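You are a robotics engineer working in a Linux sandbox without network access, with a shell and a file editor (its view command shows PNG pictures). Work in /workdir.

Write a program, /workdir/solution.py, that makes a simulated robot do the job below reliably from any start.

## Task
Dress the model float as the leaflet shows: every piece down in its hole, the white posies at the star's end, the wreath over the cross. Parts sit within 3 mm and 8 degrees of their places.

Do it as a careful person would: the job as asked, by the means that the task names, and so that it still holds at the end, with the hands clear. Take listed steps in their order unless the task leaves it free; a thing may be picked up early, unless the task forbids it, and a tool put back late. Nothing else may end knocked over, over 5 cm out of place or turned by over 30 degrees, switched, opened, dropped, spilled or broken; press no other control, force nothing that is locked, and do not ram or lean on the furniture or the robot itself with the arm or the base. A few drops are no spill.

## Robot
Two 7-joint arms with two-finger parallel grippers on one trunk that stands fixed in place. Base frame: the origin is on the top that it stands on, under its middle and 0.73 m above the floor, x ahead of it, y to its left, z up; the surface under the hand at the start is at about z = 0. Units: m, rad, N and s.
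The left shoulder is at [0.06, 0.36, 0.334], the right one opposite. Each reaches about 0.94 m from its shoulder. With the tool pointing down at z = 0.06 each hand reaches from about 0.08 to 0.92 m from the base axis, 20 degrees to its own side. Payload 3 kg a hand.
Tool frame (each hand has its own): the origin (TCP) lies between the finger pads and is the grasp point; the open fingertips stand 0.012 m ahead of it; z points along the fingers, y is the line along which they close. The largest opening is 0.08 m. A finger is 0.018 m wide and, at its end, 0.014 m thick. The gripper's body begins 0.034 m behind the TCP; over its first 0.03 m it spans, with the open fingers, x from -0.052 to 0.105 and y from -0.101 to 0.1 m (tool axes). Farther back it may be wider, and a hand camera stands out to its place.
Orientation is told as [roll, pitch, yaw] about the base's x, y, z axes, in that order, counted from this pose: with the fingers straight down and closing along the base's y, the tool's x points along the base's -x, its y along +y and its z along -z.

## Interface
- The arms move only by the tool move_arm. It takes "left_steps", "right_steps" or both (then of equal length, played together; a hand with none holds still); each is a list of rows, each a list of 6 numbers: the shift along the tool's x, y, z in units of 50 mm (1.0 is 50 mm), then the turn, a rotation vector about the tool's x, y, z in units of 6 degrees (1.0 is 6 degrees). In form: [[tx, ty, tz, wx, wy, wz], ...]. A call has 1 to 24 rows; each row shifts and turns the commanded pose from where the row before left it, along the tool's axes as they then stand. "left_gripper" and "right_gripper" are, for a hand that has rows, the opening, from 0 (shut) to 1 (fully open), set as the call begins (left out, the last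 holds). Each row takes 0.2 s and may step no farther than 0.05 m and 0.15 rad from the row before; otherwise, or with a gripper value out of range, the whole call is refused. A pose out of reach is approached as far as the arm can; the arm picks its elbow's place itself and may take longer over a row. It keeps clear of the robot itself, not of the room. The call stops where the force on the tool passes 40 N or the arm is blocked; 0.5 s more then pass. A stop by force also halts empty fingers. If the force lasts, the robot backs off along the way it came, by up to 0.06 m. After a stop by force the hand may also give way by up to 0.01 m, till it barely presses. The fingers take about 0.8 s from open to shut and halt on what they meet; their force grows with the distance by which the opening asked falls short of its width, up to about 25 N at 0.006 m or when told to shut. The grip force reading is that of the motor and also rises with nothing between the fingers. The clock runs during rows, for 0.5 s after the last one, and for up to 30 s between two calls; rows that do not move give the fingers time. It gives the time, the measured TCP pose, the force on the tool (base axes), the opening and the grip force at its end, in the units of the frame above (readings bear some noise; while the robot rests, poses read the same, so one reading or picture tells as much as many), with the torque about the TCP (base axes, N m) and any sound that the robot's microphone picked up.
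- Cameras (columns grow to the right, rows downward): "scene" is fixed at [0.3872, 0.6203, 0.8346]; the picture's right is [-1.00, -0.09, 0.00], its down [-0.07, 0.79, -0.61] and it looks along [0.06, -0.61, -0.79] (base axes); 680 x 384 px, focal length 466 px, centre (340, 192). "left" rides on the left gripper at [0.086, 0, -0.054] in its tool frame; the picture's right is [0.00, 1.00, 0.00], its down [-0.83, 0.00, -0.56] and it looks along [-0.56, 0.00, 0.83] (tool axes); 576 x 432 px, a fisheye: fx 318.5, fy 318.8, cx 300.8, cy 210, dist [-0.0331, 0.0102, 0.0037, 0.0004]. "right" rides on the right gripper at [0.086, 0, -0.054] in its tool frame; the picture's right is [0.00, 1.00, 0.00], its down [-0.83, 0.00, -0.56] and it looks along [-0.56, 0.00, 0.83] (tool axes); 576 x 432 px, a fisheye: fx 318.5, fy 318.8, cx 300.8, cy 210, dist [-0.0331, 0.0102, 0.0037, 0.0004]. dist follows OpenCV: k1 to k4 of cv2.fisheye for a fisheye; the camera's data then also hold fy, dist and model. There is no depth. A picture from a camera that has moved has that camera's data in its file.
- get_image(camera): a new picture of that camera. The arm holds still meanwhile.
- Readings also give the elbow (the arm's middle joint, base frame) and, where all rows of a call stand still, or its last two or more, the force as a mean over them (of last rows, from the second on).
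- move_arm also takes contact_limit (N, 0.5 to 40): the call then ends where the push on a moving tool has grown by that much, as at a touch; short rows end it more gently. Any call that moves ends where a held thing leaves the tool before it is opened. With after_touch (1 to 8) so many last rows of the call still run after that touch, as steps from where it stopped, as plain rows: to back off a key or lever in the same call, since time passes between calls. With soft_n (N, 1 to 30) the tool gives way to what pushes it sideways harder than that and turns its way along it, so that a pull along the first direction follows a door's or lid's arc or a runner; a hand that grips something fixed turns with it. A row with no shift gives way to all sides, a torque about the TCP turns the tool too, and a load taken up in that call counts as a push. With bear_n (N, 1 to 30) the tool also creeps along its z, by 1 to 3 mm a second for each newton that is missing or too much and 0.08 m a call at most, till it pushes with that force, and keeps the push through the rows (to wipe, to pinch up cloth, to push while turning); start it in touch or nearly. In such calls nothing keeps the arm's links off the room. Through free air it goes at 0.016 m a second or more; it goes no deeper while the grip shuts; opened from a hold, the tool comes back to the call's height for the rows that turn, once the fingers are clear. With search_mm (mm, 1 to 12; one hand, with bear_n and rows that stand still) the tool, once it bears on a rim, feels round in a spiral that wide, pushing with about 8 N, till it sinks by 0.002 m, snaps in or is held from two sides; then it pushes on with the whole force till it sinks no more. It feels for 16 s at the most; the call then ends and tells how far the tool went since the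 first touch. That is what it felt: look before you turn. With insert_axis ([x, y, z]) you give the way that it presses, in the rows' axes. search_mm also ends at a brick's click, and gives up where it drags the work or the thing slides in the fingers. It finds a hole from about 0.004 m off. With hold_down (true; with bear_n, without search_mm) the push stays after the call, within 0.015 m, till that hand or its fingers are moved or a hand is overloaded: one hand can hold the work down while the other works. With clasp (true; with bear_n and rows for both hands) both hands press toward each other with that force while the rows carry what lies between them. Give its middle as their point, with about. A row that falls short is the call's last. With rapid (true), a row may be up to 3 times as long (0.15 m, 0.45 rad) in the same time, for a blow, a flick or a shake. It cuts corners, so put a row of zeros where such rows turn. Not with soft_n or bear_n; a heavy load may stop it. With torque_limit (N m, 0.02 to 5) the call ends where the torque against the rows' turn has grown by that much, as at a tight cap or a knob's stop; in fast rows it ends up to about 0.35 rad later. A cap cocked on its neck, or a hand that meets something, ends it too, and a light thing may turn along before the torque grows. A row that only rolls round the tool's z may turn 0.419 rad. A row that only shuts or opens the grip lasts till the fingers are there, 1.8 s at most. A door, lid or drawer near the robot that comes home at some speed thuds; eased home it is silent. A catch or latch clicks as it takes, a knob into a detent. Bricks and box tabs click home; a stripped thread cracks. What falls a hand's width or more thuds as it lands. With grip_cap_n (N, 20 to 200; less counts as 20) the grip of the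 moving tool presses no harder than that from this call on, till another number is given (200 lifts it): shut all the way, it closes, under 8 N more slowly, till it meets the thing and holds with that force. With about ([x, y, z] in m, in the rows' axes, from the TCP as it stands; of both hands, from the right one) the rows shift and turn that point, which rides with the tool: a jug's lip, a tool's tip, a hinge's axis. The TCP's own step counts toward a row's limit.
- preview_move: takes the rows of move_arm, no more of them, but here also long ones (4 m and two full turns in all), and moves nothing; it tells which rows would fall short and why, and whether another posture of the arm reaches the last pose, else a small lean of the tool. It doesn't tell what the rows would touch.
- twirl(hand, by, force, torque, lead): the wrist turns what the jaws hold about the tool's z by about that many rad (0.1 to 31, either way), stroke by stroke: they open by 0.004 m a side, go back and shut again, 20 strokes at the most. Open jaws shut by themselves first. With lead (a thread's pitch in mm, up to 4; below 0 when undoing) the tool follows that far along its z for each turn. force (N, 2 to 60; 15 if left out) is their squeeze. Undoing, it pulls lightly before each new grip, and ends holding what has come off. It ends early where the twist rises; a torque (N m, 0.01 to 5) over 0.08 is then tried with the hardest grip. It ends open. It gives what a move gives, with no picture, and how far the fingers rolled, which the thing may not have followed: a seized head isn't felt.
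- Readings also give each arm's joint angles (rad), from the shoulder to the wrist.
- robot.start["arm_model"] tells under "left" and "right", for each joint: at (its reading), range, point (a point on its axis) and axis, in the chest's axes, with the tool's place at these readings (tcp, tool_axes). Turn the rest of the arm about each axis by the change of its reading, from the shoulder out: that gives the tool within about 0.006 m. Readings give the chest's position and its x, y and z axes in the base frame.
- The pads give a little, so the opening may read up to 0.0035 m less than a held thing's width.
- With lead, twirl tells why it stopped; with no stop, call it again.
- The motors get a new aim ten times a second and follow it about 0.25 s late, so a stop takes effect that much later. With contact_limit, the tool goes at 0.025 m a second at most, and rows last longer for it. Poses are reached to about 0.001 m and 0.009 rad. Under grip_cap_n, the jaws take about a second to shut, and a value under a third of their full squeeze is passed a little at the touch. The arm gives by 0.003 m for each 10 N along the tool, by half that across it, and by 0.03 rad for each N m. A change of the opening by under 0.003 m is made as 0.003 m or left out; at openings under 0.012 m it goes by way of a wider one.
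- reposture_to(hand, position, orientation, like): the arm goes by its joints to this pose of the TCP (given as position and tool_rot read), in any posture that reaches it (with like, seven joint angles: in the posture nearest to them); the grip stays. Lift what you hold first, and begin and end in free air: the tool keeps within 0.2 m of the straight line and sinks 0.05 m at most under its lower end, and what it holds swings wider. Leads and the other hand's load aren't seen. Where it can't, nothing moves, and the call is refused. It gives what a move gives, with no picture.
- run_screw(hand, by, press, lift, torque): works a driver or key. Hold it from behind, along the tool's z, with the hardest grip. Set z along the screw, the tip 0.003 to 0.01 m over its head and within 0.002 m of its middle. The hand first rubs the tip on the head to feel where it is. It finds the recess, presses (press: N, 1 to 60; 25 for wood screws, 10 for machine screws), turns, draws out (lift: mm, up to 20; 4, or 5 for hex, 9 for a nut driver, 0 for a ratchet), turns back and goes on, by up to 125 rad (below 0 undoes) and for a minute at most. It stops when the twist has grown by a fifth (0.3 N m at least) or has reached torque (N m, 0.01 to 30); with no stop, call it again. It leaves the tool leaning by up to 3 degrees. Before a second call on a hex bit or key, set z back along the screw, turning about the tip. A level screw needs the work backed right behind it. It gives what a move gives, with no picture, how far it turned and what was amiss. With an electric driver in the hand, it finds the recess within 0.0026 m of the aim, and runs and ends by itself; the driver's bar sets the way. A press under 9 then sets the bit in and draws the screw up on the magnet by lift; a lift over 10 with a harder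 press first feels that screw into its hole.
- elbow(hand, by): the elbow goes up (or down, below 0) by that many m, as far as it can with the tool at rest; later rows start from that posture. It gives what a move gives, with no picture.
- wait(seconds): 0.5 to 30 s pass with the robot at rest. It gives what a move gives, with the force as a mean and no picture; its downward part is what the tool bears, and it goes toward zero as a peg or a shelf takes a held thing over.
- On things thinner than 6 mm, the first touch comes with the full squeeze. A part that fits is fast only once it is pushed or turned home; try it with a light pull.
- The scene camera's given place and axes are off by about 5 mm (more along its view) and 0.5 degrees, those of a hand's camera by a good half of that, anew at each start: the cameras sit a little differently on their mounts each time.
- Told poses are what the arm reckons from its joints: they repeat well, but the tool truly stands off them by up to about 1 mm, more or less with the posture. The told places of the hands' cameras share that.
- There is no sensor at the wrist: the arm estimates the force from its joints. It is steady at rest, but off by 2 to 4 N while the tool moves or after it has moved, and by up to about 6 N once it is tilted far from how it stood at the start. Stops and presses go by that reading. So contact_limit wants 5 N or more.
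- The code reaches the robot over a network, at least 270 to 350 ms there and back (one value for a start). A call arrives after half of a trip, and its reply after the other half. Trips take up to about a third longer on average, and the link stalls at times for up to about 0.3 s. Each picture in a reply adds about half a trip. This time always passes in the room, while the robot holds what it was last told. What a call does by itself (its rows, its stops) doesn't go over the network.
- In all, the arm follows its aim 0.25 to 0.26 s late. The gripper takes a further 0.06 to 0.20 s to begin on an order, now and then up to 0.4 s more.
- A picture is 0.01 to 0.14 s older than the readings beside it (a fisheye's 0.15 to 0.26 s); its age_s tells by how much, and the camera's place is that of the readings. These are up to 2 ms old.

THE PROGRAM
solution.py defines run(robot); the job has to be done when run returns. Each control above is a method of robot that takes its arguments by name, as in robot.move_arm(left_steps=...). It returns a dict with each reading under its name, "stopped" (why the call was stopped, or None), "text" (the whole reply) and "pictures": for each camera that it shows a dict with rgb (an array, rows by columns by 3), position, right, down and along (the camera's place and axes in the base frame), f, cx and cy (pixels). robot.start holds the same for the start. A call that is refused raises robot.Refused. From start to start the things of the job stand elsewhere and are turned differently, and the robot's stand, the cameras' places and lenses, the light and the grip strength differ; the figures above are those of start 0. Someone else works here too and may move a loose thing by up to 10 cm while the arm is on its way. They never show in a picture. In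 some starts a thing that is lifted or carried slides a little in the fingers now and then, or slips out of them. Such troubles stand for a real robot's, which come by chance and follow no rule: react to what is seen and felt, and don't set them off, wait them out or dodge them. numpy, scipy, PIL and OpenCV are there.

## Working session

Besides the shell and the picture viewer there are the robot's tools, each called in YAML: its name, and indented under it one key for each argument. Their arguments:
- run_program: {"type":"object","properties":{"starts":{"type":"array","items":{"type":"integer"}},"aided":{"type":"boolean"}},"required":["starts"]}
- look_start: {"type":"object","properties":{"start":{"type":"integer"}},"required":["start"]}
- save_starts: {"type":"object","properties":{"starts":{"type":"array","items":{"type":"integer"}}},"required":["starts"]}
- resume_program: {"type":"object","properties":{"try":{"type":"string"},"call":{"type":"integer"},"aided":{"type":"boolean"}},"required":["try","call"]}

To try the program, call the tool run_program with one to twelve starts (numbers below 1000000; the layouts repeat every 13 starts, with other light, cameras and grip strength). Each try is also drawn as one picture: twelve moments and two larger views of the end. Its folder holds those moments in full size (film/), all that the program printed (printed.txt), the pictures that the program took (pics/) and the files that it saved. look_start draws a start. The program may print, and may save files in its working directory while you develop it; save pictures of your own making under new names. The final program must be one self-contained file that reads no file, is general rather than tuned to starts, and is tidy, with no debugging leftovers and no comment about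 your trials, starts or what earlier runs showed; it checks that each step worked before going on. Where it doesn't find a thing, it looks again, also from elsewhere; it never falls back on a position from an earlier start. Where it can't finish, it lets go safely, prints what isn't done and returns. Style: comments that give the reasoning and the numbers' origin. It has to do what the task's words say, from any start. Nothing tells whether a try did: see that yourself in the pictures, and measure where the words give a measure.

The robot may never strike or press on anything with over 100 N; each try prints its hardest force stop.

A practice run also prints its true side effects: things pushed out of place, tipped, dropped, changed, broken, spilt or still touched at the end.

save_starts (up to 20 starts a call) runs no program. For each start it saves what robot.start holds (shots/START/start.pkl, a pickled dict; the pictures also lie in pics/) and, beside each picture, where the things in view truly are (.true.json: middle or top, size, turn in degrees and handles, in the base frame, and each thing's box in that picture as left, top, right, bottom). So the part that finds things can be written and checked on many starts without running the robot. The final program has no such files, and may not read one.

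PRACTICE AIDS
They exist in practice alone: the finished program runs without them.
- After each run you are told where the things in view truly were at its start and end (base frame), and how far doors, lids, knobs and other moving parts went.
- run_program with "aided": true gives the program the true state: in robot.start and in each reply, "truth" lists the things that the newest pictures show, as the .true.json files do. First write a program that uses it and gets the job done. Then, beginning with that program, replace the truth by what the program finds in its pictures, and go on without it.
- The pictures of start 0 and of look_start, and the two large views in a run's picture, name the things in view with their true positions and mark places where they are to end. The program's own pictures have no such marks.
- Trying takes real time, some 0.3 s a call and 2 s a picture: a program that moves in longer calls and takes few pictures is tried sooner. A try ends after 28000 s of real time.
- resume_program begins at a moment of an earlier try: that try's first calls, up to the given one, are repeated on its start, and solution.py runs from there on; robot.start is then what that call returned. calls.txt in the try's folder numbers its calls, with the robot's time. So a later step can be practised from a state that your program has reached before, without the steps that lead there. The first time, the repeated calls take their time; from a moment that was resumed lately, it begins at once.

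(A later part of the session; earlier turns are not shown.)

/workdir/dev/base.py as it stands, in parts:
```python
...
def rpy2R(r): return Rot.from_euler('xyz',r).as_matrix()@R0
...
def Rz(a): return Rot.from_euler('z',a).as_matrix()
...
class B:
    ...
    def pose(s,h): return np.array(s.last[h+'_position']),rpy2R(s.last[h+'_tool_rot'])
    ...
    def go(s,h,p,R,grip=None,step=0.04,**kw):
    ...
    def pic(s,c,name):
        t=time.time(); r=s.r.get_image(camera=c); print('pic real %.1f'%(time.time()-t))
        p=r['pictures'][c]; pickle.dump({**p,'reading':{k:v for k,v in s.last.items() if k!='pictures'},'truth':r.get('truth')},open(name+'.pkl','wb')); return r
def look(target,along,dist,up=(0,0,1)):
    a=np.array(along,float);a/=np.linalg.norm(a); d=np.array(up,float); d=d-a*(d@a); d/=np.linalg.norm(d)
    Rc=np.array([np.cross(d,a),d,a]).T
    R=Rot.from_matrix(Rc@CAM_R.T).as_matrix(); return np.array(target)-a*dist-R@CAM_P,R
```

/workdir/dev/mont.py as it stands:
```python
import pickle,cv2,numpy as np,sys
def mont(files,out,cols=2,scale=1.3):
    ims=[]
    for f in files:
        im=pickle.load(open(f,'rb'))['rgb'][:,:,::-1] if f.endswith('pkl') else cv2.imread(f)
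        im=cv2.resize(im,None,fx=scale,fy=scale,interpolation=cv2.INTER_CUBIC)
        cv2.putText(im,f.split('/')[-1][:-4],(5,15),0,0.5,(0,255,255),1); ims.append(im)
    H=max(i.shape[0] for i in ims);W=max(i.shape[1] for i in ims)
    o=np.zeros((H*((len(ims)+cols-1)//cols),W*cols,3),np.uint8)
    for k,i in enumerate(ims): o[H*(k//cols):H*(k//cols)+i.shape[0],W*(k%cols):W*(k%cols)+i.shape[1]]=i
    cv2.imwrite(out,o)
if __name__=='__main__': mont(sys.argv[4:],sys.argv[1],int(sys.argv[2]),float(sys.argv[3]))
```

View /workdir/pics/a.png

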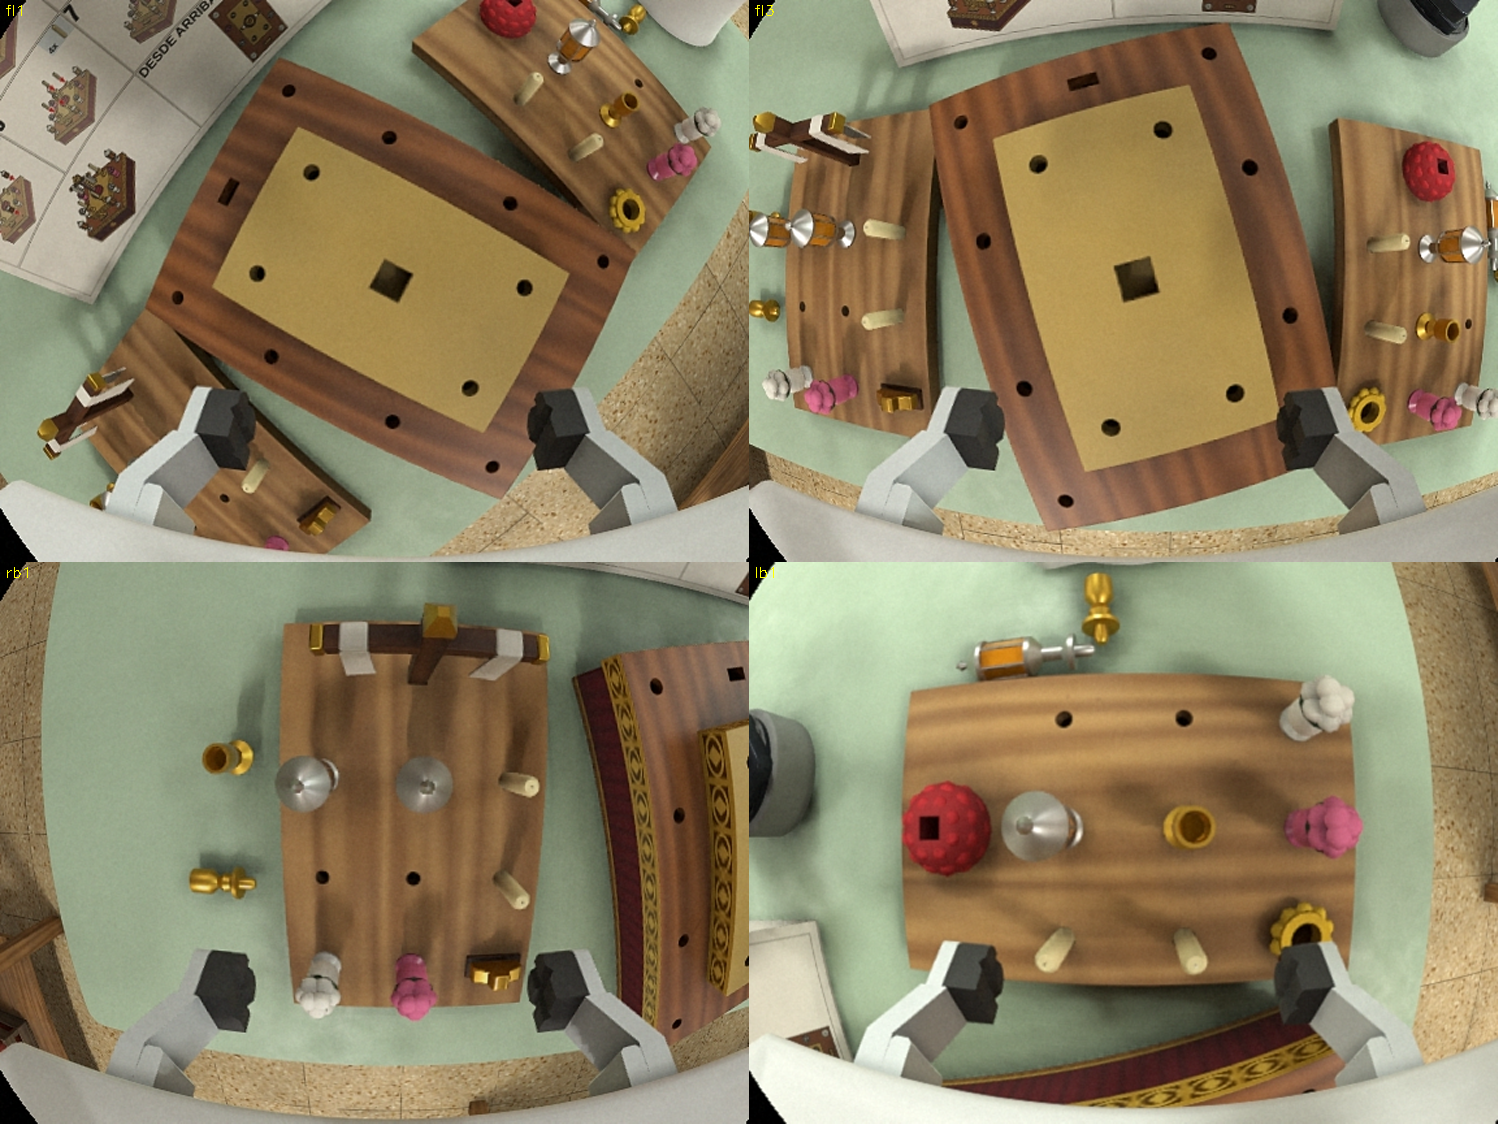

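View /workdir/pics/b.png

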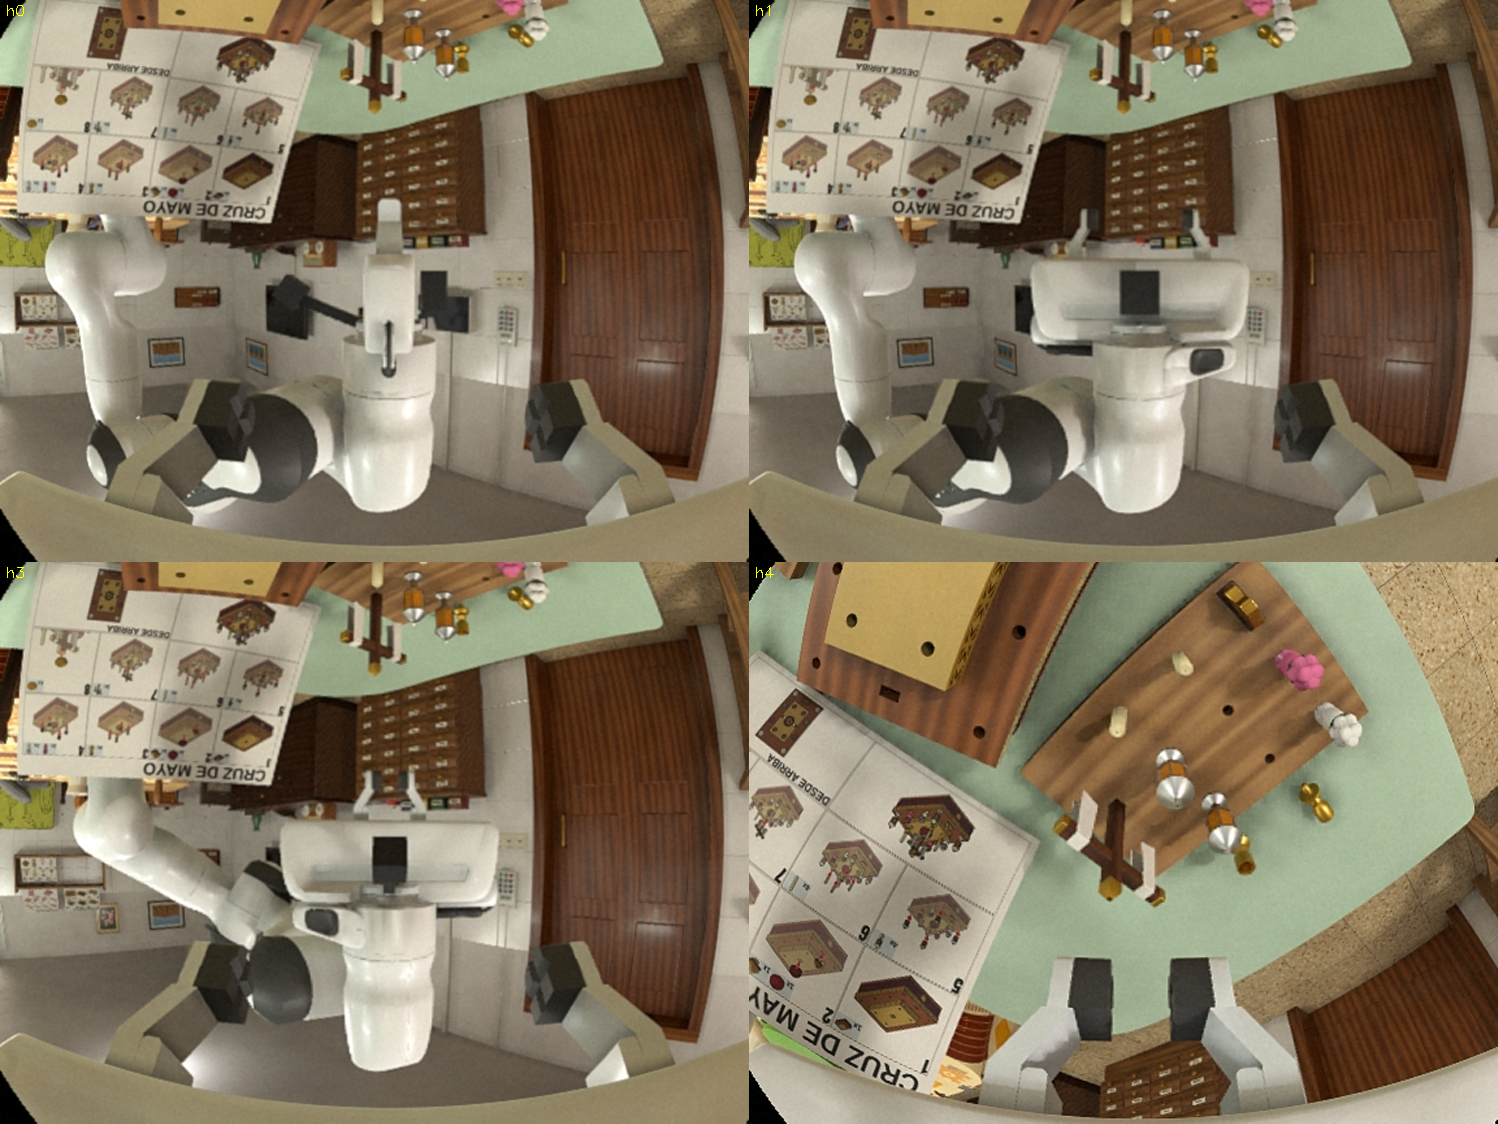

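```bash
cd /workdir; cat > dev/geo.py <<'E'
import numpy as np, cv2, pickle
from scipy.spatial.transform import Rotation as Rot
from dev.base import *
def ortho(R): 
    u,_,v=np.linalg.svd(R); return u@v
class Cam:
    def __init__(s,p,d=None):
        s.p=p; s.rgb=p['rgb']; s.o=np.array(p['position'],float); s.R=ortho(np.array([p['right'],p['down'],p['along']]).T)
        if d is not None: s.o=s.o+s.R@d[:3]; s.R=s.R@Rot.from_rotvec(d[3:6]).as_matrix()
        s.f=np.array([p['f'],p.get('fy',p['f'])]); s.c=np.array([p['cx'],p['cy']]); s.k=p.get('dist')
    def proj(s,X):
        q=(np.asarray(X)-s.o)@s.R
        if s.k is None: return q[...,:2]/q[...,2:]*s.f+s.c
        r=np.hypot(q[...,0],q[...,1])+1e-12; t=np.arctan2(r,q[...,2]); k=s.k; t2=t*t
        return q[...,:2]*(t*(1+t2*(k[0]+t2*(k[1]+t2*(k[2]+t2*k[3]))))/r)[...,None]*s.f+s.c
    def ray(s,uv):
        m=(np.asarray(uv,float)-s.c)/s.f
        if s.k is None: q=np.concatenate([m,np.ones_like(m[...,:1])],-1); return q/np.linalg.norm(q,axis=-1,keepdims=True)@s.R.T
        d=np.hypot(m[...,0],m[...,1])+1e-12; t=d.copy(); k=s.k
        for _ in range(5): t2=t*t; t=d/(1+t2*(k[0]+t2*(k[1]+t2*(k[2]+t2*k[3]))))
        return np.concatenate([m*(np.sin(t)/d)[...,None],np.cos(t)[...,None]],-1)@s.R.T
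    def plane(s,uv,z):
        d=s.ray(uv); return s.o+d*((z-s.o[2])/d[...,2])[...,None]
    def sample(s,X):
        uv=s.proj(X).astype(np.float32); return cv2.remap(s.rgb,uv[...,0],uv[...,1],cv2.INTER_CUBIC)
def load(f): return pickle.load(open(f,'rb'))
E
cat > dev/ba.py <<'E'
from dev.geo import *
from scipy.optimize import least_squares
P=[load(f'runs/004_start9/fl{i}.pkl') for i in range(7)]
H=[(sx*.085,sy*.13,.08) for sx in(-1,1) for sy in(-1,1)]+[(sx*.085,sy*.045,.08) for sx in(-1,1) for sy in(-1,1)]+[(sx*.038,sy*.07,.108) for sx in(-1,1) for sy in(-1,1)]
H=np.array(H); W=lambda X,f:X@Rz(f[2]).T+[f[0],f[1],0]
f0=[.417,-.004,np.radians(-28)]
obs=[]
for i,p in enumerate(P):
    c=Cam(p); g=p['rgb'].astype(np.float32).mean(2); bg=cv2.medianBlur(p['rgb'].mean(2).astype(np.uint8),31).astype(np.float32)
    n,l,st,ce=cv2.connectedComponentsWithStats((g<bg*0.62).astype(np.uint8))
    for j,X in enumerate(W(H,f0)):
        uv=c.proj(X); d=np.linalg.norm(ce-uv,axis=1); d[(st[:,4]<15)|(st[:,4]>400)]=99; k=d.argmin()
        if d[k]<16: obs.append((i,j,ce[k],st[k,4]))
print(len(obs))
def res(x):
    cams=[Cam(p,x[:6]) for p in P]; X=x[6:].reshape(-1,3)
    return np.concatenate([cams[i].proj(X[j])-uv for i,j,uv,_ in obs]+[x[:3]/.003*.3,x[3:6]/.005*.3])
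r=least_squares(res,np.r_[np.zeros(6),W(H,f0).ravel()],loss='soft_l1',f_scale=.5)
print(r.x[:3]*1000,np.degrees(r.x[3:6]),np.sqrt(np.mean(r.fun**2)))
X=r.x[6:].reshape(-1,3); c=X.mean(0); print(c)
a=np.arctan2(*((X[2]+X[3]-X[0]-X[1])[[1,0]])); print(np.degrees(a))
print((((X-[c[0],c[1],0])@Rz(a))*1000).round(1))
for i in range(7): print(i,np.array([r.fun[2*k:2*k+2] for k,o in enumerate(obs) if o[0]==i]).mean(0).round(2),np.array([r.fun[2*k:2*k+2] for k,o in enumerate(obs) if o[0]==i]).std(0).round(2))
np.save('dev/cal9r.npy',r.x[:6])
# orthophotos
ims=[]
for z in (X[:8,2].mean(),X[8:,2].mean()):
    gx,gy=np.meshgrid(np.arange(-120,120,.333)/1000,np.arange(-165,165,.333)/1000)
    G=np.stack([gx,gy,gx*0+z],-1)@Rz(a).T+[c[0],c[1],0]
    im=np.median([Cam(P[i],r.x[:6]).sample(G) for i in (1,2,3)],0).astype(np.uint8)[:,:,::-1].copy()
    for v in range(-120,121,10): cv2.line(im,(int((v+120)*3),490),(int((v+120)*3),500),(255,255,255),1)
    for v in range(-160,161,10): cv2.line(im,(355,int((v+165)*3)),(365,int((v+165)*3)),(255,255,255),1)
    ims.append(im)
cv2.imwrite('pics/a.png',np.hstack(ims))
E
python3 -m dev.ba
```

```text
82
[-1.05484834 -2.56957623 -4.81942839] [ 0.03095398  0.41873297 -0.03515607] 0.20743820227443105
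[ 0.41733031 -0.00547408  0.08874067]
-28.2612324652394
[[ -83.4 -126.9   79.6]
 [ -82.9  127.    79.7]
 [  82.8 -127.2   78.9]
 [  83.6  127.3   78.5]
 [ -83.1  -45.8   79.6]
 [ -82.9   46.1   79.9]
 [  82.9  -46.1   79.8]
 [  83.    45.8   79.6]
 [ -34.1  -71.9  107.5]
 [ -33.9   72.   107.6]
 [  33.9  -72.1  107.1]
 [  34.2   71.9  107.1]]
0 [ 0.08 -0.03] [0.07 0.1 ]
1 [ 0.04 -0.11] [0.09 0.05]
2 [0.03 0.05] [0.2  0.13]
3 [-0.45  0.06] [0.17 0.17]
4 [0.18 0.11] [0.18 0.15]
5 [-0.02  0.03] [0.18 0.13]
6 [ 0.03 -0.11] [0.17 0.19]
```

View /workdir/pics/a.png

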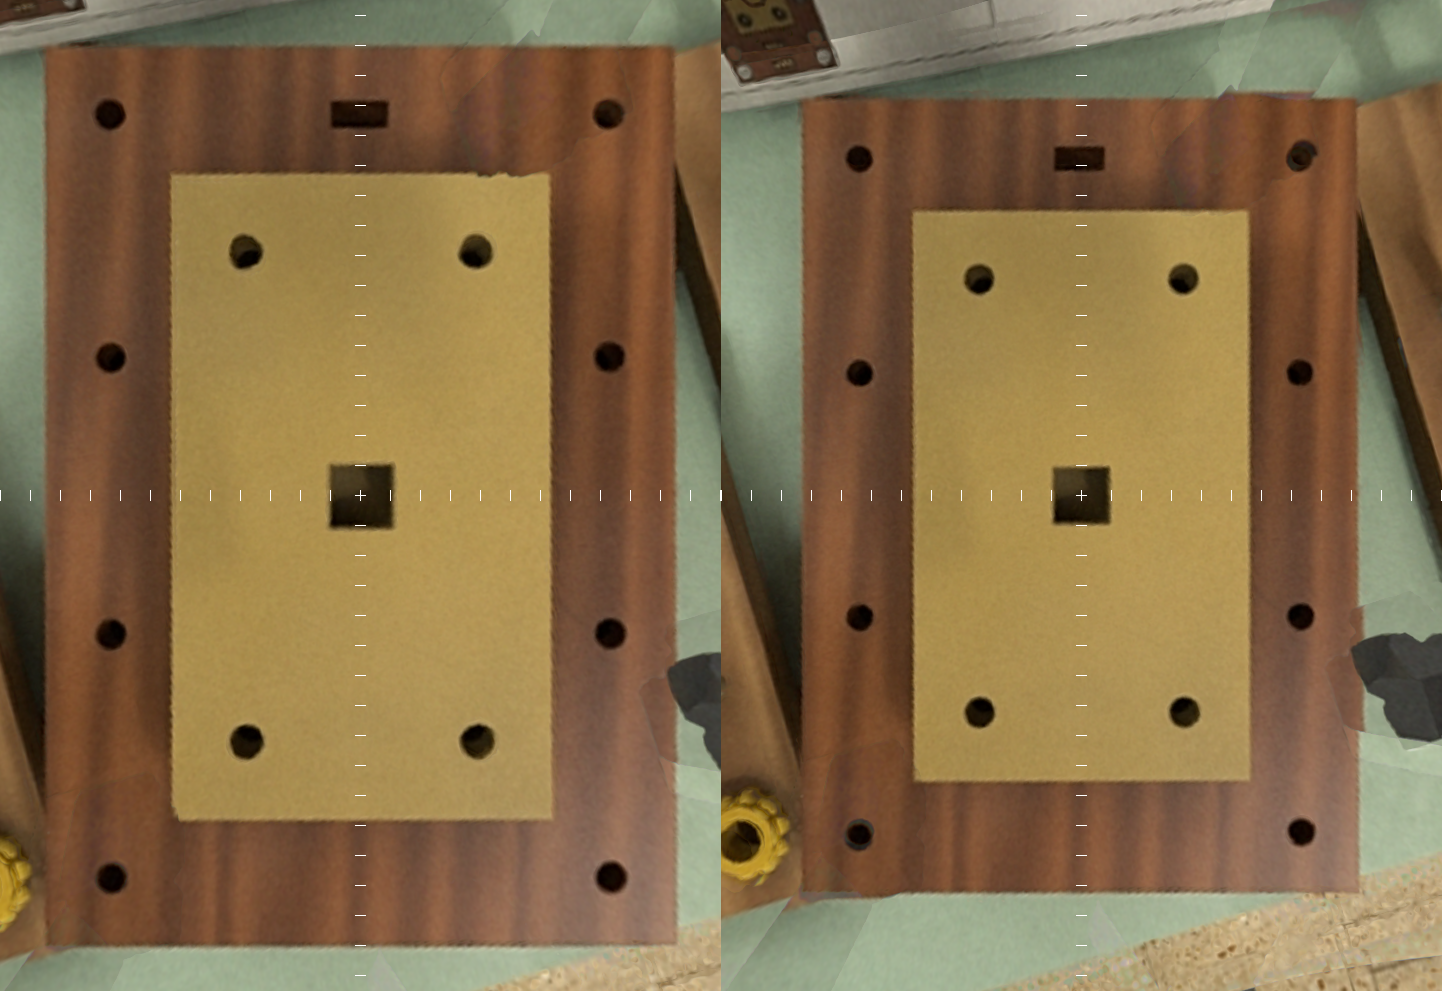

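```bash
cd /workdir; cat dev/base.py > solution.py; cat >> solution.py <<'E'
def run(robot):
    b=B(robot)
    sg={'left':1,'right':-1}; oth={'left':'right','right':'left'}
    def grip(h,w,n=1,**kw):
        b.last=robot.move_arm(**{h+'_steps':[[0]*6]*n,h+'_gripper':w/0.08},**kw); print(' grip',w,b.last[h+'_width'],b.last[h+'_gripper_force'],b.last['t'],b.last[h+'_position'])
    def park(h): b.go(h,[0.45,0.42*sg[h],0.36],rpy2R([0,0,0]))
    def fine(h,p,R):
        b.go(h,p,R)
        for i in range(2): b.go(h,p,R)
    def do(h,name,xy,z,yaw,w,hole,dyaw,drop):
        print('=====',name)
        R=rpy2R([0,0,yaw]); p=np.array([*xy,z]); grip(h,w+0.02)
        b.go(h,[*xy,0.3],R); b.go(h,p+[0,0,0.05],R); b.pic(h,name+'_pre'); b.go(h,p,R,step=0.01); grip(h,0); b.pic(h,name+'_g')
        b.go(h,p+[0,0,0.02],R,step=0.005); b.go(h,[*xy,0.33],R)
        S=np.array([0.5,0.0,0.36]); o=oth[h]
        b.go(h,S,rpy2R([0,0,0])); b.pic(h,name+'_own')
        d=0.19
        p,Ro=look(S+[0,0,-drop/2+0.05],[0,sg[h],0],d,(0,0,1)); b.go(o,p-[0,sg[h]*0.1,0],Ro); b.go(o,p,Ro); b.pic(o,name+'_s0')
        b.go(o,p-[0,sg[h]*0.1,0],Ro)
        b.go(h,S,rpy2R([0,0,1.5708*sg[o]])); b.go(o,p+[0,sg[h]*0.03,0],Ro); r=b.pic(o,name+'_s1'); b.go(o,p-[0,sg[h]*0.1,0],Ro); park(o)
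        r=robot.get_image(camera='scene'); F=[t for t in r['truth'] if t['name']=='model float'][0]; print(F)
        a=np.radians(F['yaw']); q=Rz(a)@np.array(hole)+[*F['centre'][:2],0]
        R=rpy2R([0,0,a+dyaw]); t=q+[0,0,drop]
        b.go(h,[*t[:2],0.36],R); fine(h,t+[0,0,0.018],R); b.pic(h,name+'_above')
        r=b.go(h,t-[0,0,0.002],R,step=0.004,contact_limit=6); print(r['text'].split('\n')[0],'left',(b.pose(h)[0]-t)*1000)
        if b.pose(h)[0][2]-t[2]>0.004:
            b.last=robot.move_arm(**{h+'_steps':[[0]*6]*3},bear_n=8,search_mm=4); print(b.last['text']); print('after search',(b.pose(h)[0]-t)*1000)
        b.pic(h,name+'_in'); grip(h,w+0.012); b.go(h,b.pose(h)[0]+[0,0,0.06],R,step=0.01); r=b.pic(h,name+'_post'); print([(x['name'],x['centre'],x['yaw'],x['tilt']) for x in r['truth'] if x['centre'][2]>0.07],q)
        b.go(h,[*t[:2],0.36],R); park(h)
    park('left'); park('right')
    d=np.radians(45)
    do('left','mound',(0.169,0.105),0.036,-d,0.05,(0,0,0.108),0,0.016)
    do('right','knocker',(0.629,-0.068),0.045,d-np.pi/2+np.pi/2*0,0.02,(0,-0.127,0.08),0,0.025)
    do('right','stick',(0.654,-0.305),0.047,d,0.02,(0.034,-0.072,0.108),0,0.035)
    do('right','posy',(0.717,-0.156),0.066,d,0.03,(0.083,-0.046,0.08),np.pi/2,0.046)
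    do('right','lantern',(0.621,-0.252),0.07,d,0.026,(0.083,0.127,0.08),0,0.05)
    do('right','taper',(0.581,-0.116),0.058,d,0.012,(0.034,-0.072,0.148),0,0.038)
    do('right','cross',(0.529,-0.256),0.122,-d,0.014,(0,0,0.132),0,0.102)
    do('left','wreath',(0.356,0.205),0.034,-d,0.04,(0,0,0.24),0,0.014)
    b.pic('scene','sc')
E
```

```text
(no output)
```

run_program:
  starts: [9]
  aided: true

```text
start 9: the program ran to its end; ended at 462 s after 268 calls; force stops 3, the hardest at 75 N; side effects: none; picture: runs/006_start9/film.png
truly, at the start (base frame, m): model float middle [0.417, -0.004, 0.054], turned -28.0 degrees; white posy middle [0.717, -0.156, 0.044], turned 135.0 degrees; pink posy middle [0.673, -0.112, 0.044], turned 135.0 degrees; brass knocker middle [0.629, -0.068, 0.029], turned 135.0 degrees; gilt candlestick middle [0.654, -0.305, 0.026], turned -41.0 degrees; gilt candlestick middle [0.73, -0.252, 0.011], turned 48.0 degrees; little taper middle [0.581, -0.116, 0.037], turned 135.0 degrees; little lantern middle [0.621, -0.252, 0.054], turned 135.0 degrees; little lantern middle [0.577, -0.208, 0.054], turned 135.0 degrees; little taper middle [0.533, -0.164, 0.037], turned 135.0 degrees; wooden cross middle [0.529, -0.256, 0.076], turned 135.0 degrees; yellow wreath middle [0.356, 0.205, 0.027], turned 135.0 degrees; pink posy middle [0.313, 0.249, 0.044], turned 135.0 degrees; white posy middle [0.269, 0.293, 0.044], turned 135.0 degrees; little taper middle [0.308, 0.157, 0.037], turned 135.0 degrees; gilt candlestick middle [0.264, 0.201, 0.034], turned 135.0 degrees
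truly, at the end (base frame, m): model float middle [0.417, -0.004, 0.054], turned -28.0 degrees; white posy middle [0.468, -0.084, 0.104], turned 152.0 degrees; pink posy middle [0.673, -0.112, 0.044], turned 135.0 degrees; brass knocker middle [0.357, -0.116, 0.089], turned 152.0 degrees; gilt candlestick middle [0.413, -0.084, 0.122], turned -95.0 degrees; gilt candlestick middle [0.73, -0.252, 0.011], turned 48.0 degrees; little taper middle [0.413, -0.084, 0.166], turned 62.0 degrees; little lantern middle [0.55, 0.069, 0.114], turned 62.0 degrees; little lantern middle [0.577, -0.208, 0.054], turned 135.0 degrees; little taper middle [0.533, -0.164, 0.037], turned 135.0 degrees; wooden cross middle [0.418, -0.004, 0.164], turned 152.0 degrees; yellow wreath middle [0.417, -0.003, 0.207], turned 140.0 degrees; pink posy middle [0.312, 0.248, 0.044], turned 135.0 degrees; white posy middle [0.268, 0.292, 0.044], turned 135.0 degrees; little taper middle [0.308, 0.156, 0.037], turned 135.0 degrees; gilt candlestick middle [0.264, 0.2, 0.034], turned 135.0 degrees
052, 0.846, -1.211] [-1.3, 2.2, -1.2] 0.026
left t 435.8 real 2.8 err [0.8 0.7 0. ] [-0.29  0.17  0.27] None [] [-1.325, -0.105, 1.972, 1.941, 0.112, 1.161, -0.962] [0.9, 0.3, -0.9] 0.0394
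right t 437.4 real 1.4 err [0.1 1.1 0.5] [-0.23  0.23  0.4 ] None [] [1.723, -0.813, -1.131, 2.358, 0.148, 0.618, -1.15] [-0.5, 0.8, -2.2] 0.026
pic real 0.9
right t 439.4 real 1.4 err [-1.1 -0.5 -1.4] [ 0.35 -0.06 -0.08] None [] [1.419, -0.997, -1.098, 2.414, 0.051, 0.85, -1.218] [-0.1, 2.8, -2.1] 0.026
right t 443.0 real 3.0 err [ 0.2 -0.6  0.6] [ 0.17 -0.   -0.29] None [] [0.41, -0.565, -0.501, 2.482, -0.278, 1.183, 0.091] [0.4, 1.1, 0.9] 0.026
{'name': 'model float', 'centre': [0.417, -0.004, 0.054], 'size': [0.21, 0.3, 0.108], 'yaw': -28.0, 'tilt': 0, 'foot_top_z': [0.0, 0.108]}
left t 446.1 real 2.6 err [-0.2  0.7 -0.5] [ 0.05 -0.16 -0.48] None [] [-1.326, 0.244, 2.183, 2.149, -0.222, 1.143, 0.466] [-0.6, -0.2, -0.7] 0.0394
left t 447.7 real 1.4 err [0.5 0.2 0. ] [ 0.02 -0.21 -0.07] None [] [-1.29, 0.082, 2.094, 2.281, -0.093, 0.901, 0.374] [-1.3, -1.0, -0.3] 0.0394
left t 448.7 real 0.8 err [-0.5 -0.3  0.2] [-0.12  0.39  0.5 ] None [] [-1.288, 0.08, 2.091, 2.279, -0.08, 0.906, 0.374] [-0.2, 0.2, -0.6] 0.0394
left t 449.7 real 0.8 err [0.5 0.1 0.2] [-0.05 -0.1  -0.13] None [] [-1.288, 0.082, 2.091, 2.281, -0.093, 0.901, 0.374] [-0.5, -1.1, -0.5] 0.0394
pic real 0.9
left t 452.1 real 2.1 err [-0.8  0.1 -0.4] [-0.08 -0.15 -0.13] None [] [-1.271, 0.026, 2.068, 2.307, -0.033, 0.845, 0.33] [0.2, -0.3, -0.8] 0.0394
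t: 452.1 left [-0.8  0.1 -2.4]
pic real 0.9
 grip 0.052000000000000005 0.0524 0.0 453.8 [0.4164, -0.0039, 0.2517]
left t 455.8 real 1.0 err [-0.4  0.1  0. ] [ 0.25 -0.13 -0.02] None [] [-1.314, 0.171, 2.143, 2.227, -0.175, 1.016, 0.438] [-0.3, 0.8, -0.1] 0.0524
pic real 0.8
[('white posy', [0.468, -0.084, 0.104], 152.0, 0), ('brass knocker', [0.357, -0.116, 0.089], 152.0, 0), ('gilt candlestick', [0.413, -0.084, 0.122], -95.0, 0), ('little taper', [0.413, -0.084, 0.166], 62.0, 0), ('little lantern', [0.55, 0.069, 0.114], 62.0, 0), ('wooden cross', [0.418, -0.004, 0.164], 152.0, 0), ('yellow wreath', [0.417, -0.003, 0.207], 140.0, 0)] [ 0.417 -0.004  0.24 ]
left t 457.4 real 0.7 err [ 0.3 -0.1  0.3] [-0.2   0.24 -0.02] None [] [-1.34, 0.236, 2.192, 2.143, -0.204, 1.143, 0.463] [-0.5, -0.7, -2.5] 0.0524
left t 461.1 real 1.9 err [-0.1 -0.7 -0.6] [ 0.11 -0.23  0.  ] None [] [-2.119, 0.935, 2.204, 2.442, -0.717, 1.421, 0.471] [-0.4, 0.2, -1.2] 0.0524
pic real 0.6
```

```bash
cd /workdir; R=runs/006_start9; grep -v -e '^pic real' $R/printed.txt | grep -v -E "^(left|right) t .* None \[\]" | cut -c1-260 | grep -v -E "^(left|right)_|^chest|^\{|^\[\(" ; python3 dev/mont.py pics/a.png 3 0.9 $R/{mound,knocker,stick,posy,lantern,taper,cross,wreath}_s0.pkl $R/sc.pkl
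```

```text
===== mound
 grip 0.07 0.07 0.2 5.8 [0.4501, 0.42, 0.3595]
left t 13.0 real 1.5 err [ 1.6 -3.4 28.3] [ 0.57 -0.73 -0.21] stopped in row 4 (left hand): the force on the tool passed its limit at 52 N (the readings are from after the stop); the commanded pose is now the measured one [] [-0.456, -0.175, 1.927, 2.986, 0.97
 grip 0 0.0 15.8 14.6 [0.17, 0.1023, 0.0646]
left t 16.3 real 1.7 err [ 4.1 -2.6  5.9] [ 1.67 -2.47  0.21] stopped in row 2 (left hand): the force on the tool passed its limit at 75 N (the readings are from after the stop); the commanded pose is now the measured one [] [-0.471, -0.218, 1.97, 2.979, 0.993
t: 51.4 left [ 0.6  1.  -1.9]
 grip 0.062 0.0623 0.0 54.0 [0.4176, -0.0031, 0.1219]
===== knocker
 grip 0.04 0.04 0.0 63.6 [0.4502, -0.4199, 0.3602]
 grip 0 0.0117 20.1 72.4 [0.6285, -0.0685, 0.0459]
right t 110.8 real 2.1 err [-0.1  0.3  1.9] [0.46 0.02 0.27] stopped in row 5 (right hand): the force on the tool changed by as much as was asked; the commanded pose now lies on the row's line, as far along as the tool got [] [-0.119, 0.044, 0.787, 2.777, -0.0
t: 110.8 left [-0.07711153  0.33434429 -0.1       ]
 grip 0.032 0.0317 0.1 112.5 [0.3573, -0.1159, 0.1048]
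===== stick
 grip 0.04 0.0396 0.1 120.6 [0.4489, -0.4199, 0.3587]
 grip 0 0.0187 19.8 128.5 [0.6578, -0.3034, 0.0628]
right t 130.6 real 3.1 err [ 0.8  0.7 -1.9] [-0.08  0.41 -0.2 ] stopped in row 2 (right hand): the force on the tool passed its limit at 48 N (the readings are from after the stop); the commanded pose is now the measured one [] [0.058, 0.565, 0.035, 2.025, -0.
right t 164.4 real 2.0 err [-0.2  0.7 18.5] [0.34 0.15 0.21] stopped in row 2 (right hand): the force on the tool changed by as much as was asked; the commanded pose now lies on the row's line, as far along as the tool got [] [0.173, 0.017, 0.489, 2.569, -0.00
t: 164.4 left [-0.21826564  0.73425982 16.5       ]
t: 172.0
right joints allow a turn about the tool's z of: [0.873, -5.585]
the right tool went since the first touch: [0.0033, -0.0025, -0.012]
stops so far: 3, the hardest at 75 N
stopped in row 3 (right hand): it sank and bears again, or is held from two sides; the commanded pose is now the measured one
after search [ 2.78173436 -1.76574018  4.5       ]
 grip 0.032 0.0319 0.0 173.7 [0.416, -0.0854, 0.1474]
===== posy
 grip 0.05 0.0499 0.0 181.8 [0.4493, -0.4197, 0.3609]
 grip 0 0.0284 20.6 191.5 [0.7177, -0.1551, 0.0658]
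right t 227.7 real 2.0 err [ 0.2 -0.8  1.9] [0.11 0.2  0.28] stopped in row 6 (right hand): the force on the tool changed by as much as was asked; the commanded pose now lies on the row's line, as far along as the tool got [] [0.478, 0.206, 0.11, 2.424, -0.037
t: 227.7 left [ 0.21104168 -0.81827102 -0.1       ]
 grip 0.041999999999999996 0.0425 0.1 229.4 [0.468, -0.0846, 0.1258]
===== lantern
 grip 0.046 0.0464 0.1 238.0 [0.4491, -0.4202, 0.359]
 grip 0 0.026 19.9 247.4 [0.6209, -0.2516, 0.0692]
right t 284.9 real 2.6 err [0.2 0.2 1.3] [-0.18 -0.1   0.21] stopped in row 5 (right hand): the force on the tool changed by as much as was asked; the commanded pose now lies on the row's line, as far along as the tool got [] [0.66, 0.565, 0.066, 1.815, -0.056
t: 284.9 left [ 0.19246132  0.23179542 -0.7       ]
 grip 0.038 0.0381 0.0 286.6 [0.5501, 0.0694, 0.1292]
===== taper
 grip 0.032 0.0319 0.2 297.0 [0.4508, -0.4194, 0.3607]
 grip 0 0.0121 19.7 305.2 [0.581, -0.1163, 0.0578]
right t 342.4 real 2.0 err [0.4 0.2 2.9] [ 0.15 -0.21 -0.13] stopped in row 6 (right hand): the force on the tool changed by as much as was asked; the commanded pose now lies on the row's line, as far along as the tool got [] [0.621, -0.052, 0.042, 2.559, 0.00
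t: 342.4 left [0.38173436 0.23425982 0.9       ]
 grip 0.024 0.024 0.0 344.2 [0.4136, -0.0833, 0.1868]
===== cross
 grip 0.034 0.0341 0.1 352.0 [0.4506, -0.4204, 0.3582]
 grip 0 0.0121 19.6 359.7 [0.5289, -0.2555, 0.1209]
t: 398.9 left [ 0.9 -0.2 -1.6]
 grip 0.026000000000000002 0.026 0.1 400.6 [0.4179, -0.0041, 0.2325]
===== wreath
 grip 0.06 0.0594 0.1 408.7 [0.4514, 0.4201, 0.361]
 grip 0 0.0394 20.3 417.7 [0.3559, 0.2051, 0.0347]
t: 452.1 left [-0.8  0.1 -2.4]
 grip 0.052000000000000005 0.0524 0.0 453.8 [0.4164, -0.0039, 0.2517]
```

View /workdir/pics/a.png

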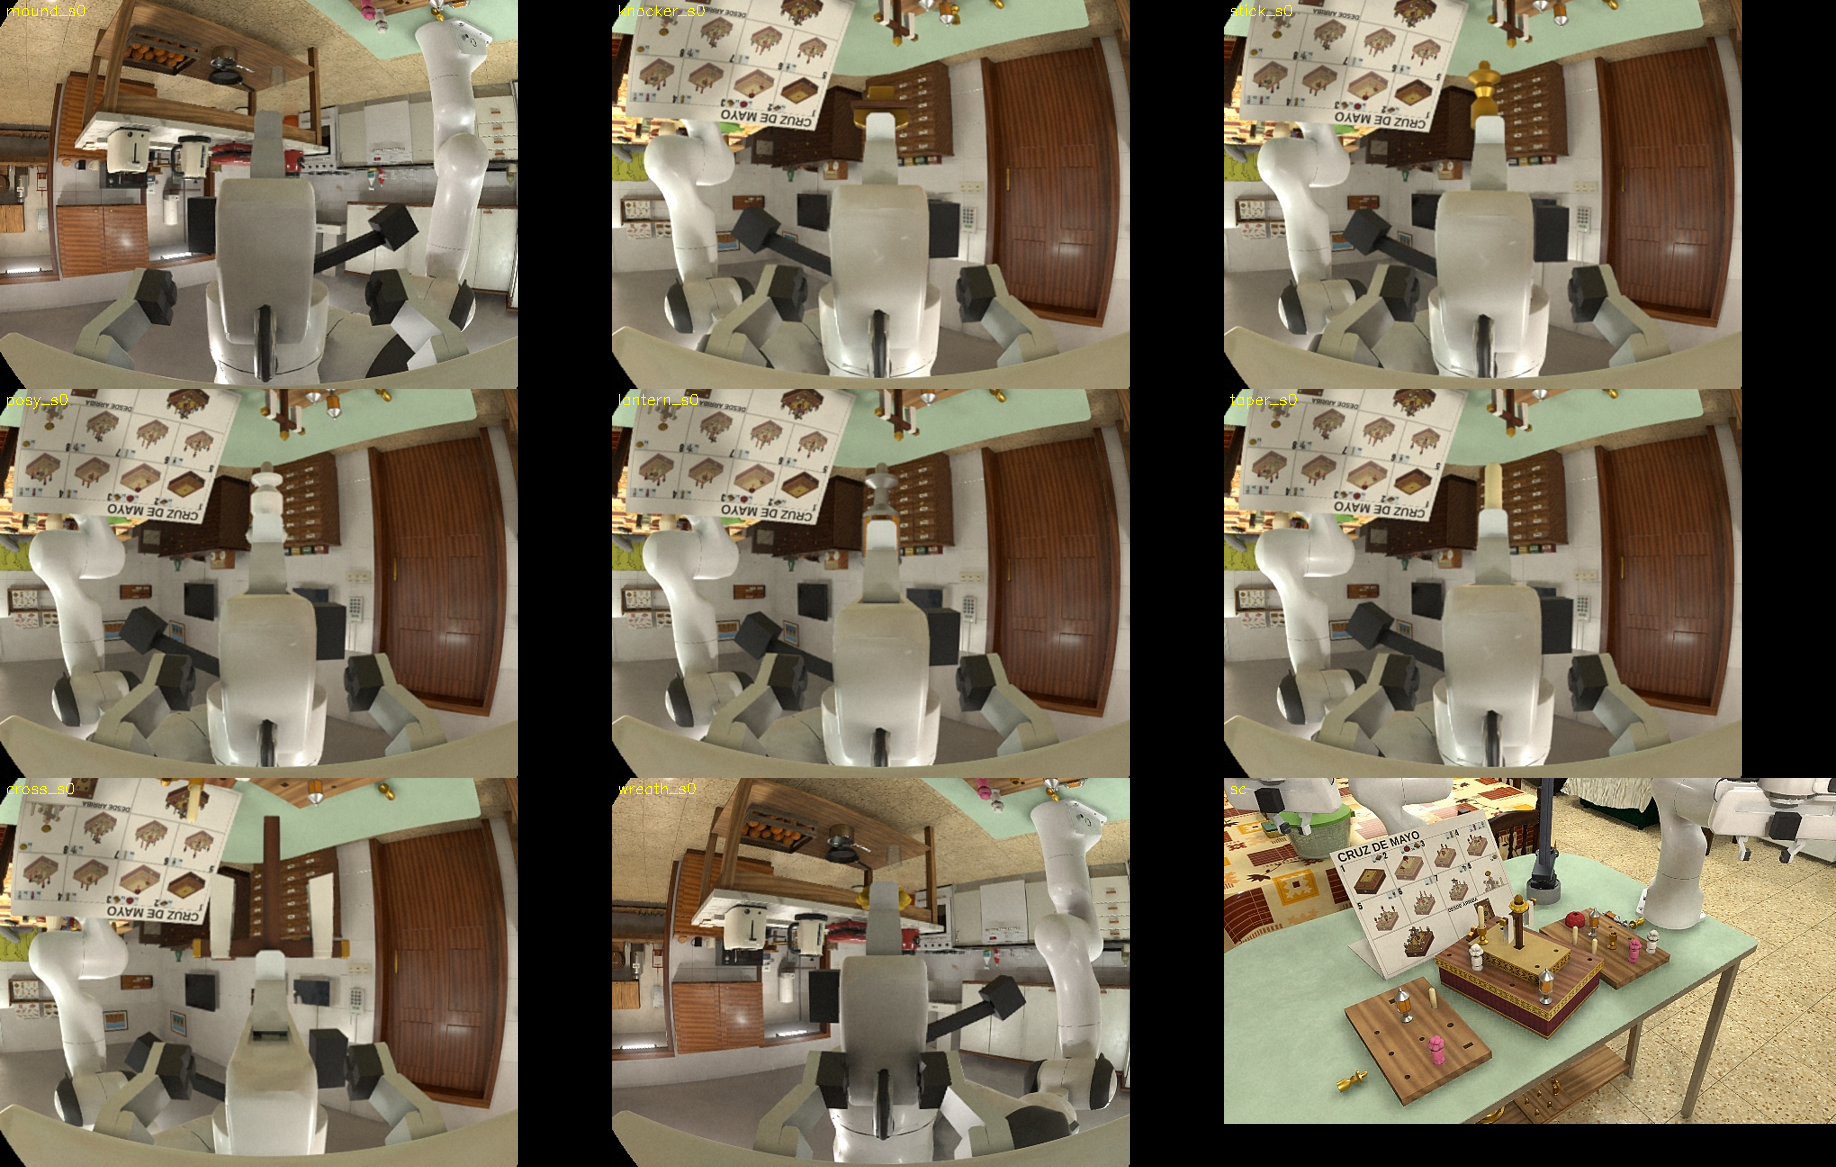

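```bash
cd /workdir; cat > dev/prof.py <<'E'
from dev.geo import *
import sys
R='runs/006_start9/'
rows=[]
for v in ('s0','s1'):
  ims=[]
  for n,h,wd in [('knocker','right',28),('stick','right',20),('posy','right',20),('lantern','right',20),('taper','right',14),('wreath','left',26)]:
    p=load(R+n+'_'+v+'.pkl'); c=Cam(p); T=np.array(p['reading'][h+'_position'])
    s=6; gx,gz=np.meshgrid(np.arange(-wd,wd,1/s),np.arange(35,-70,-1/s))
    G=T+np.stack([gx,gx*0,gz],-1)/1000
    im=c.sample(G)[:,:,::-1].copy(); im=(255*(im/255.)**.75).astype(np.uint8)
    for z in range(30,-70,-10): cv2.line(im,(0,(35-z)*s),(12,(35-z)*s),(0,255,0),1); cv2.putText(im,str(z),(12,(35-z)*s+4),0,.35,(0,255,0))
    for x in range(-20,21,5): cv2.line(im,((x+wd)*s,im.shape[0]-8),((x+wd)*s,im.shape[0]),(0,255,0),1)
    ims.append(im)
  rows.append(np.hstack(ims))
cv2.imwrite('pics/a.png',np.vstack(rows))
E
python3 -m dev.prof; R=runs/006_start9; python3 dev/mont.py pics/b.png 3 0.9 $R/{knocker,stick,posy,lantern,taper,cross}_above.pkl $R/{wreath_above,mound_pre,cross_pre}.pkl
```

```text
(no output)
```

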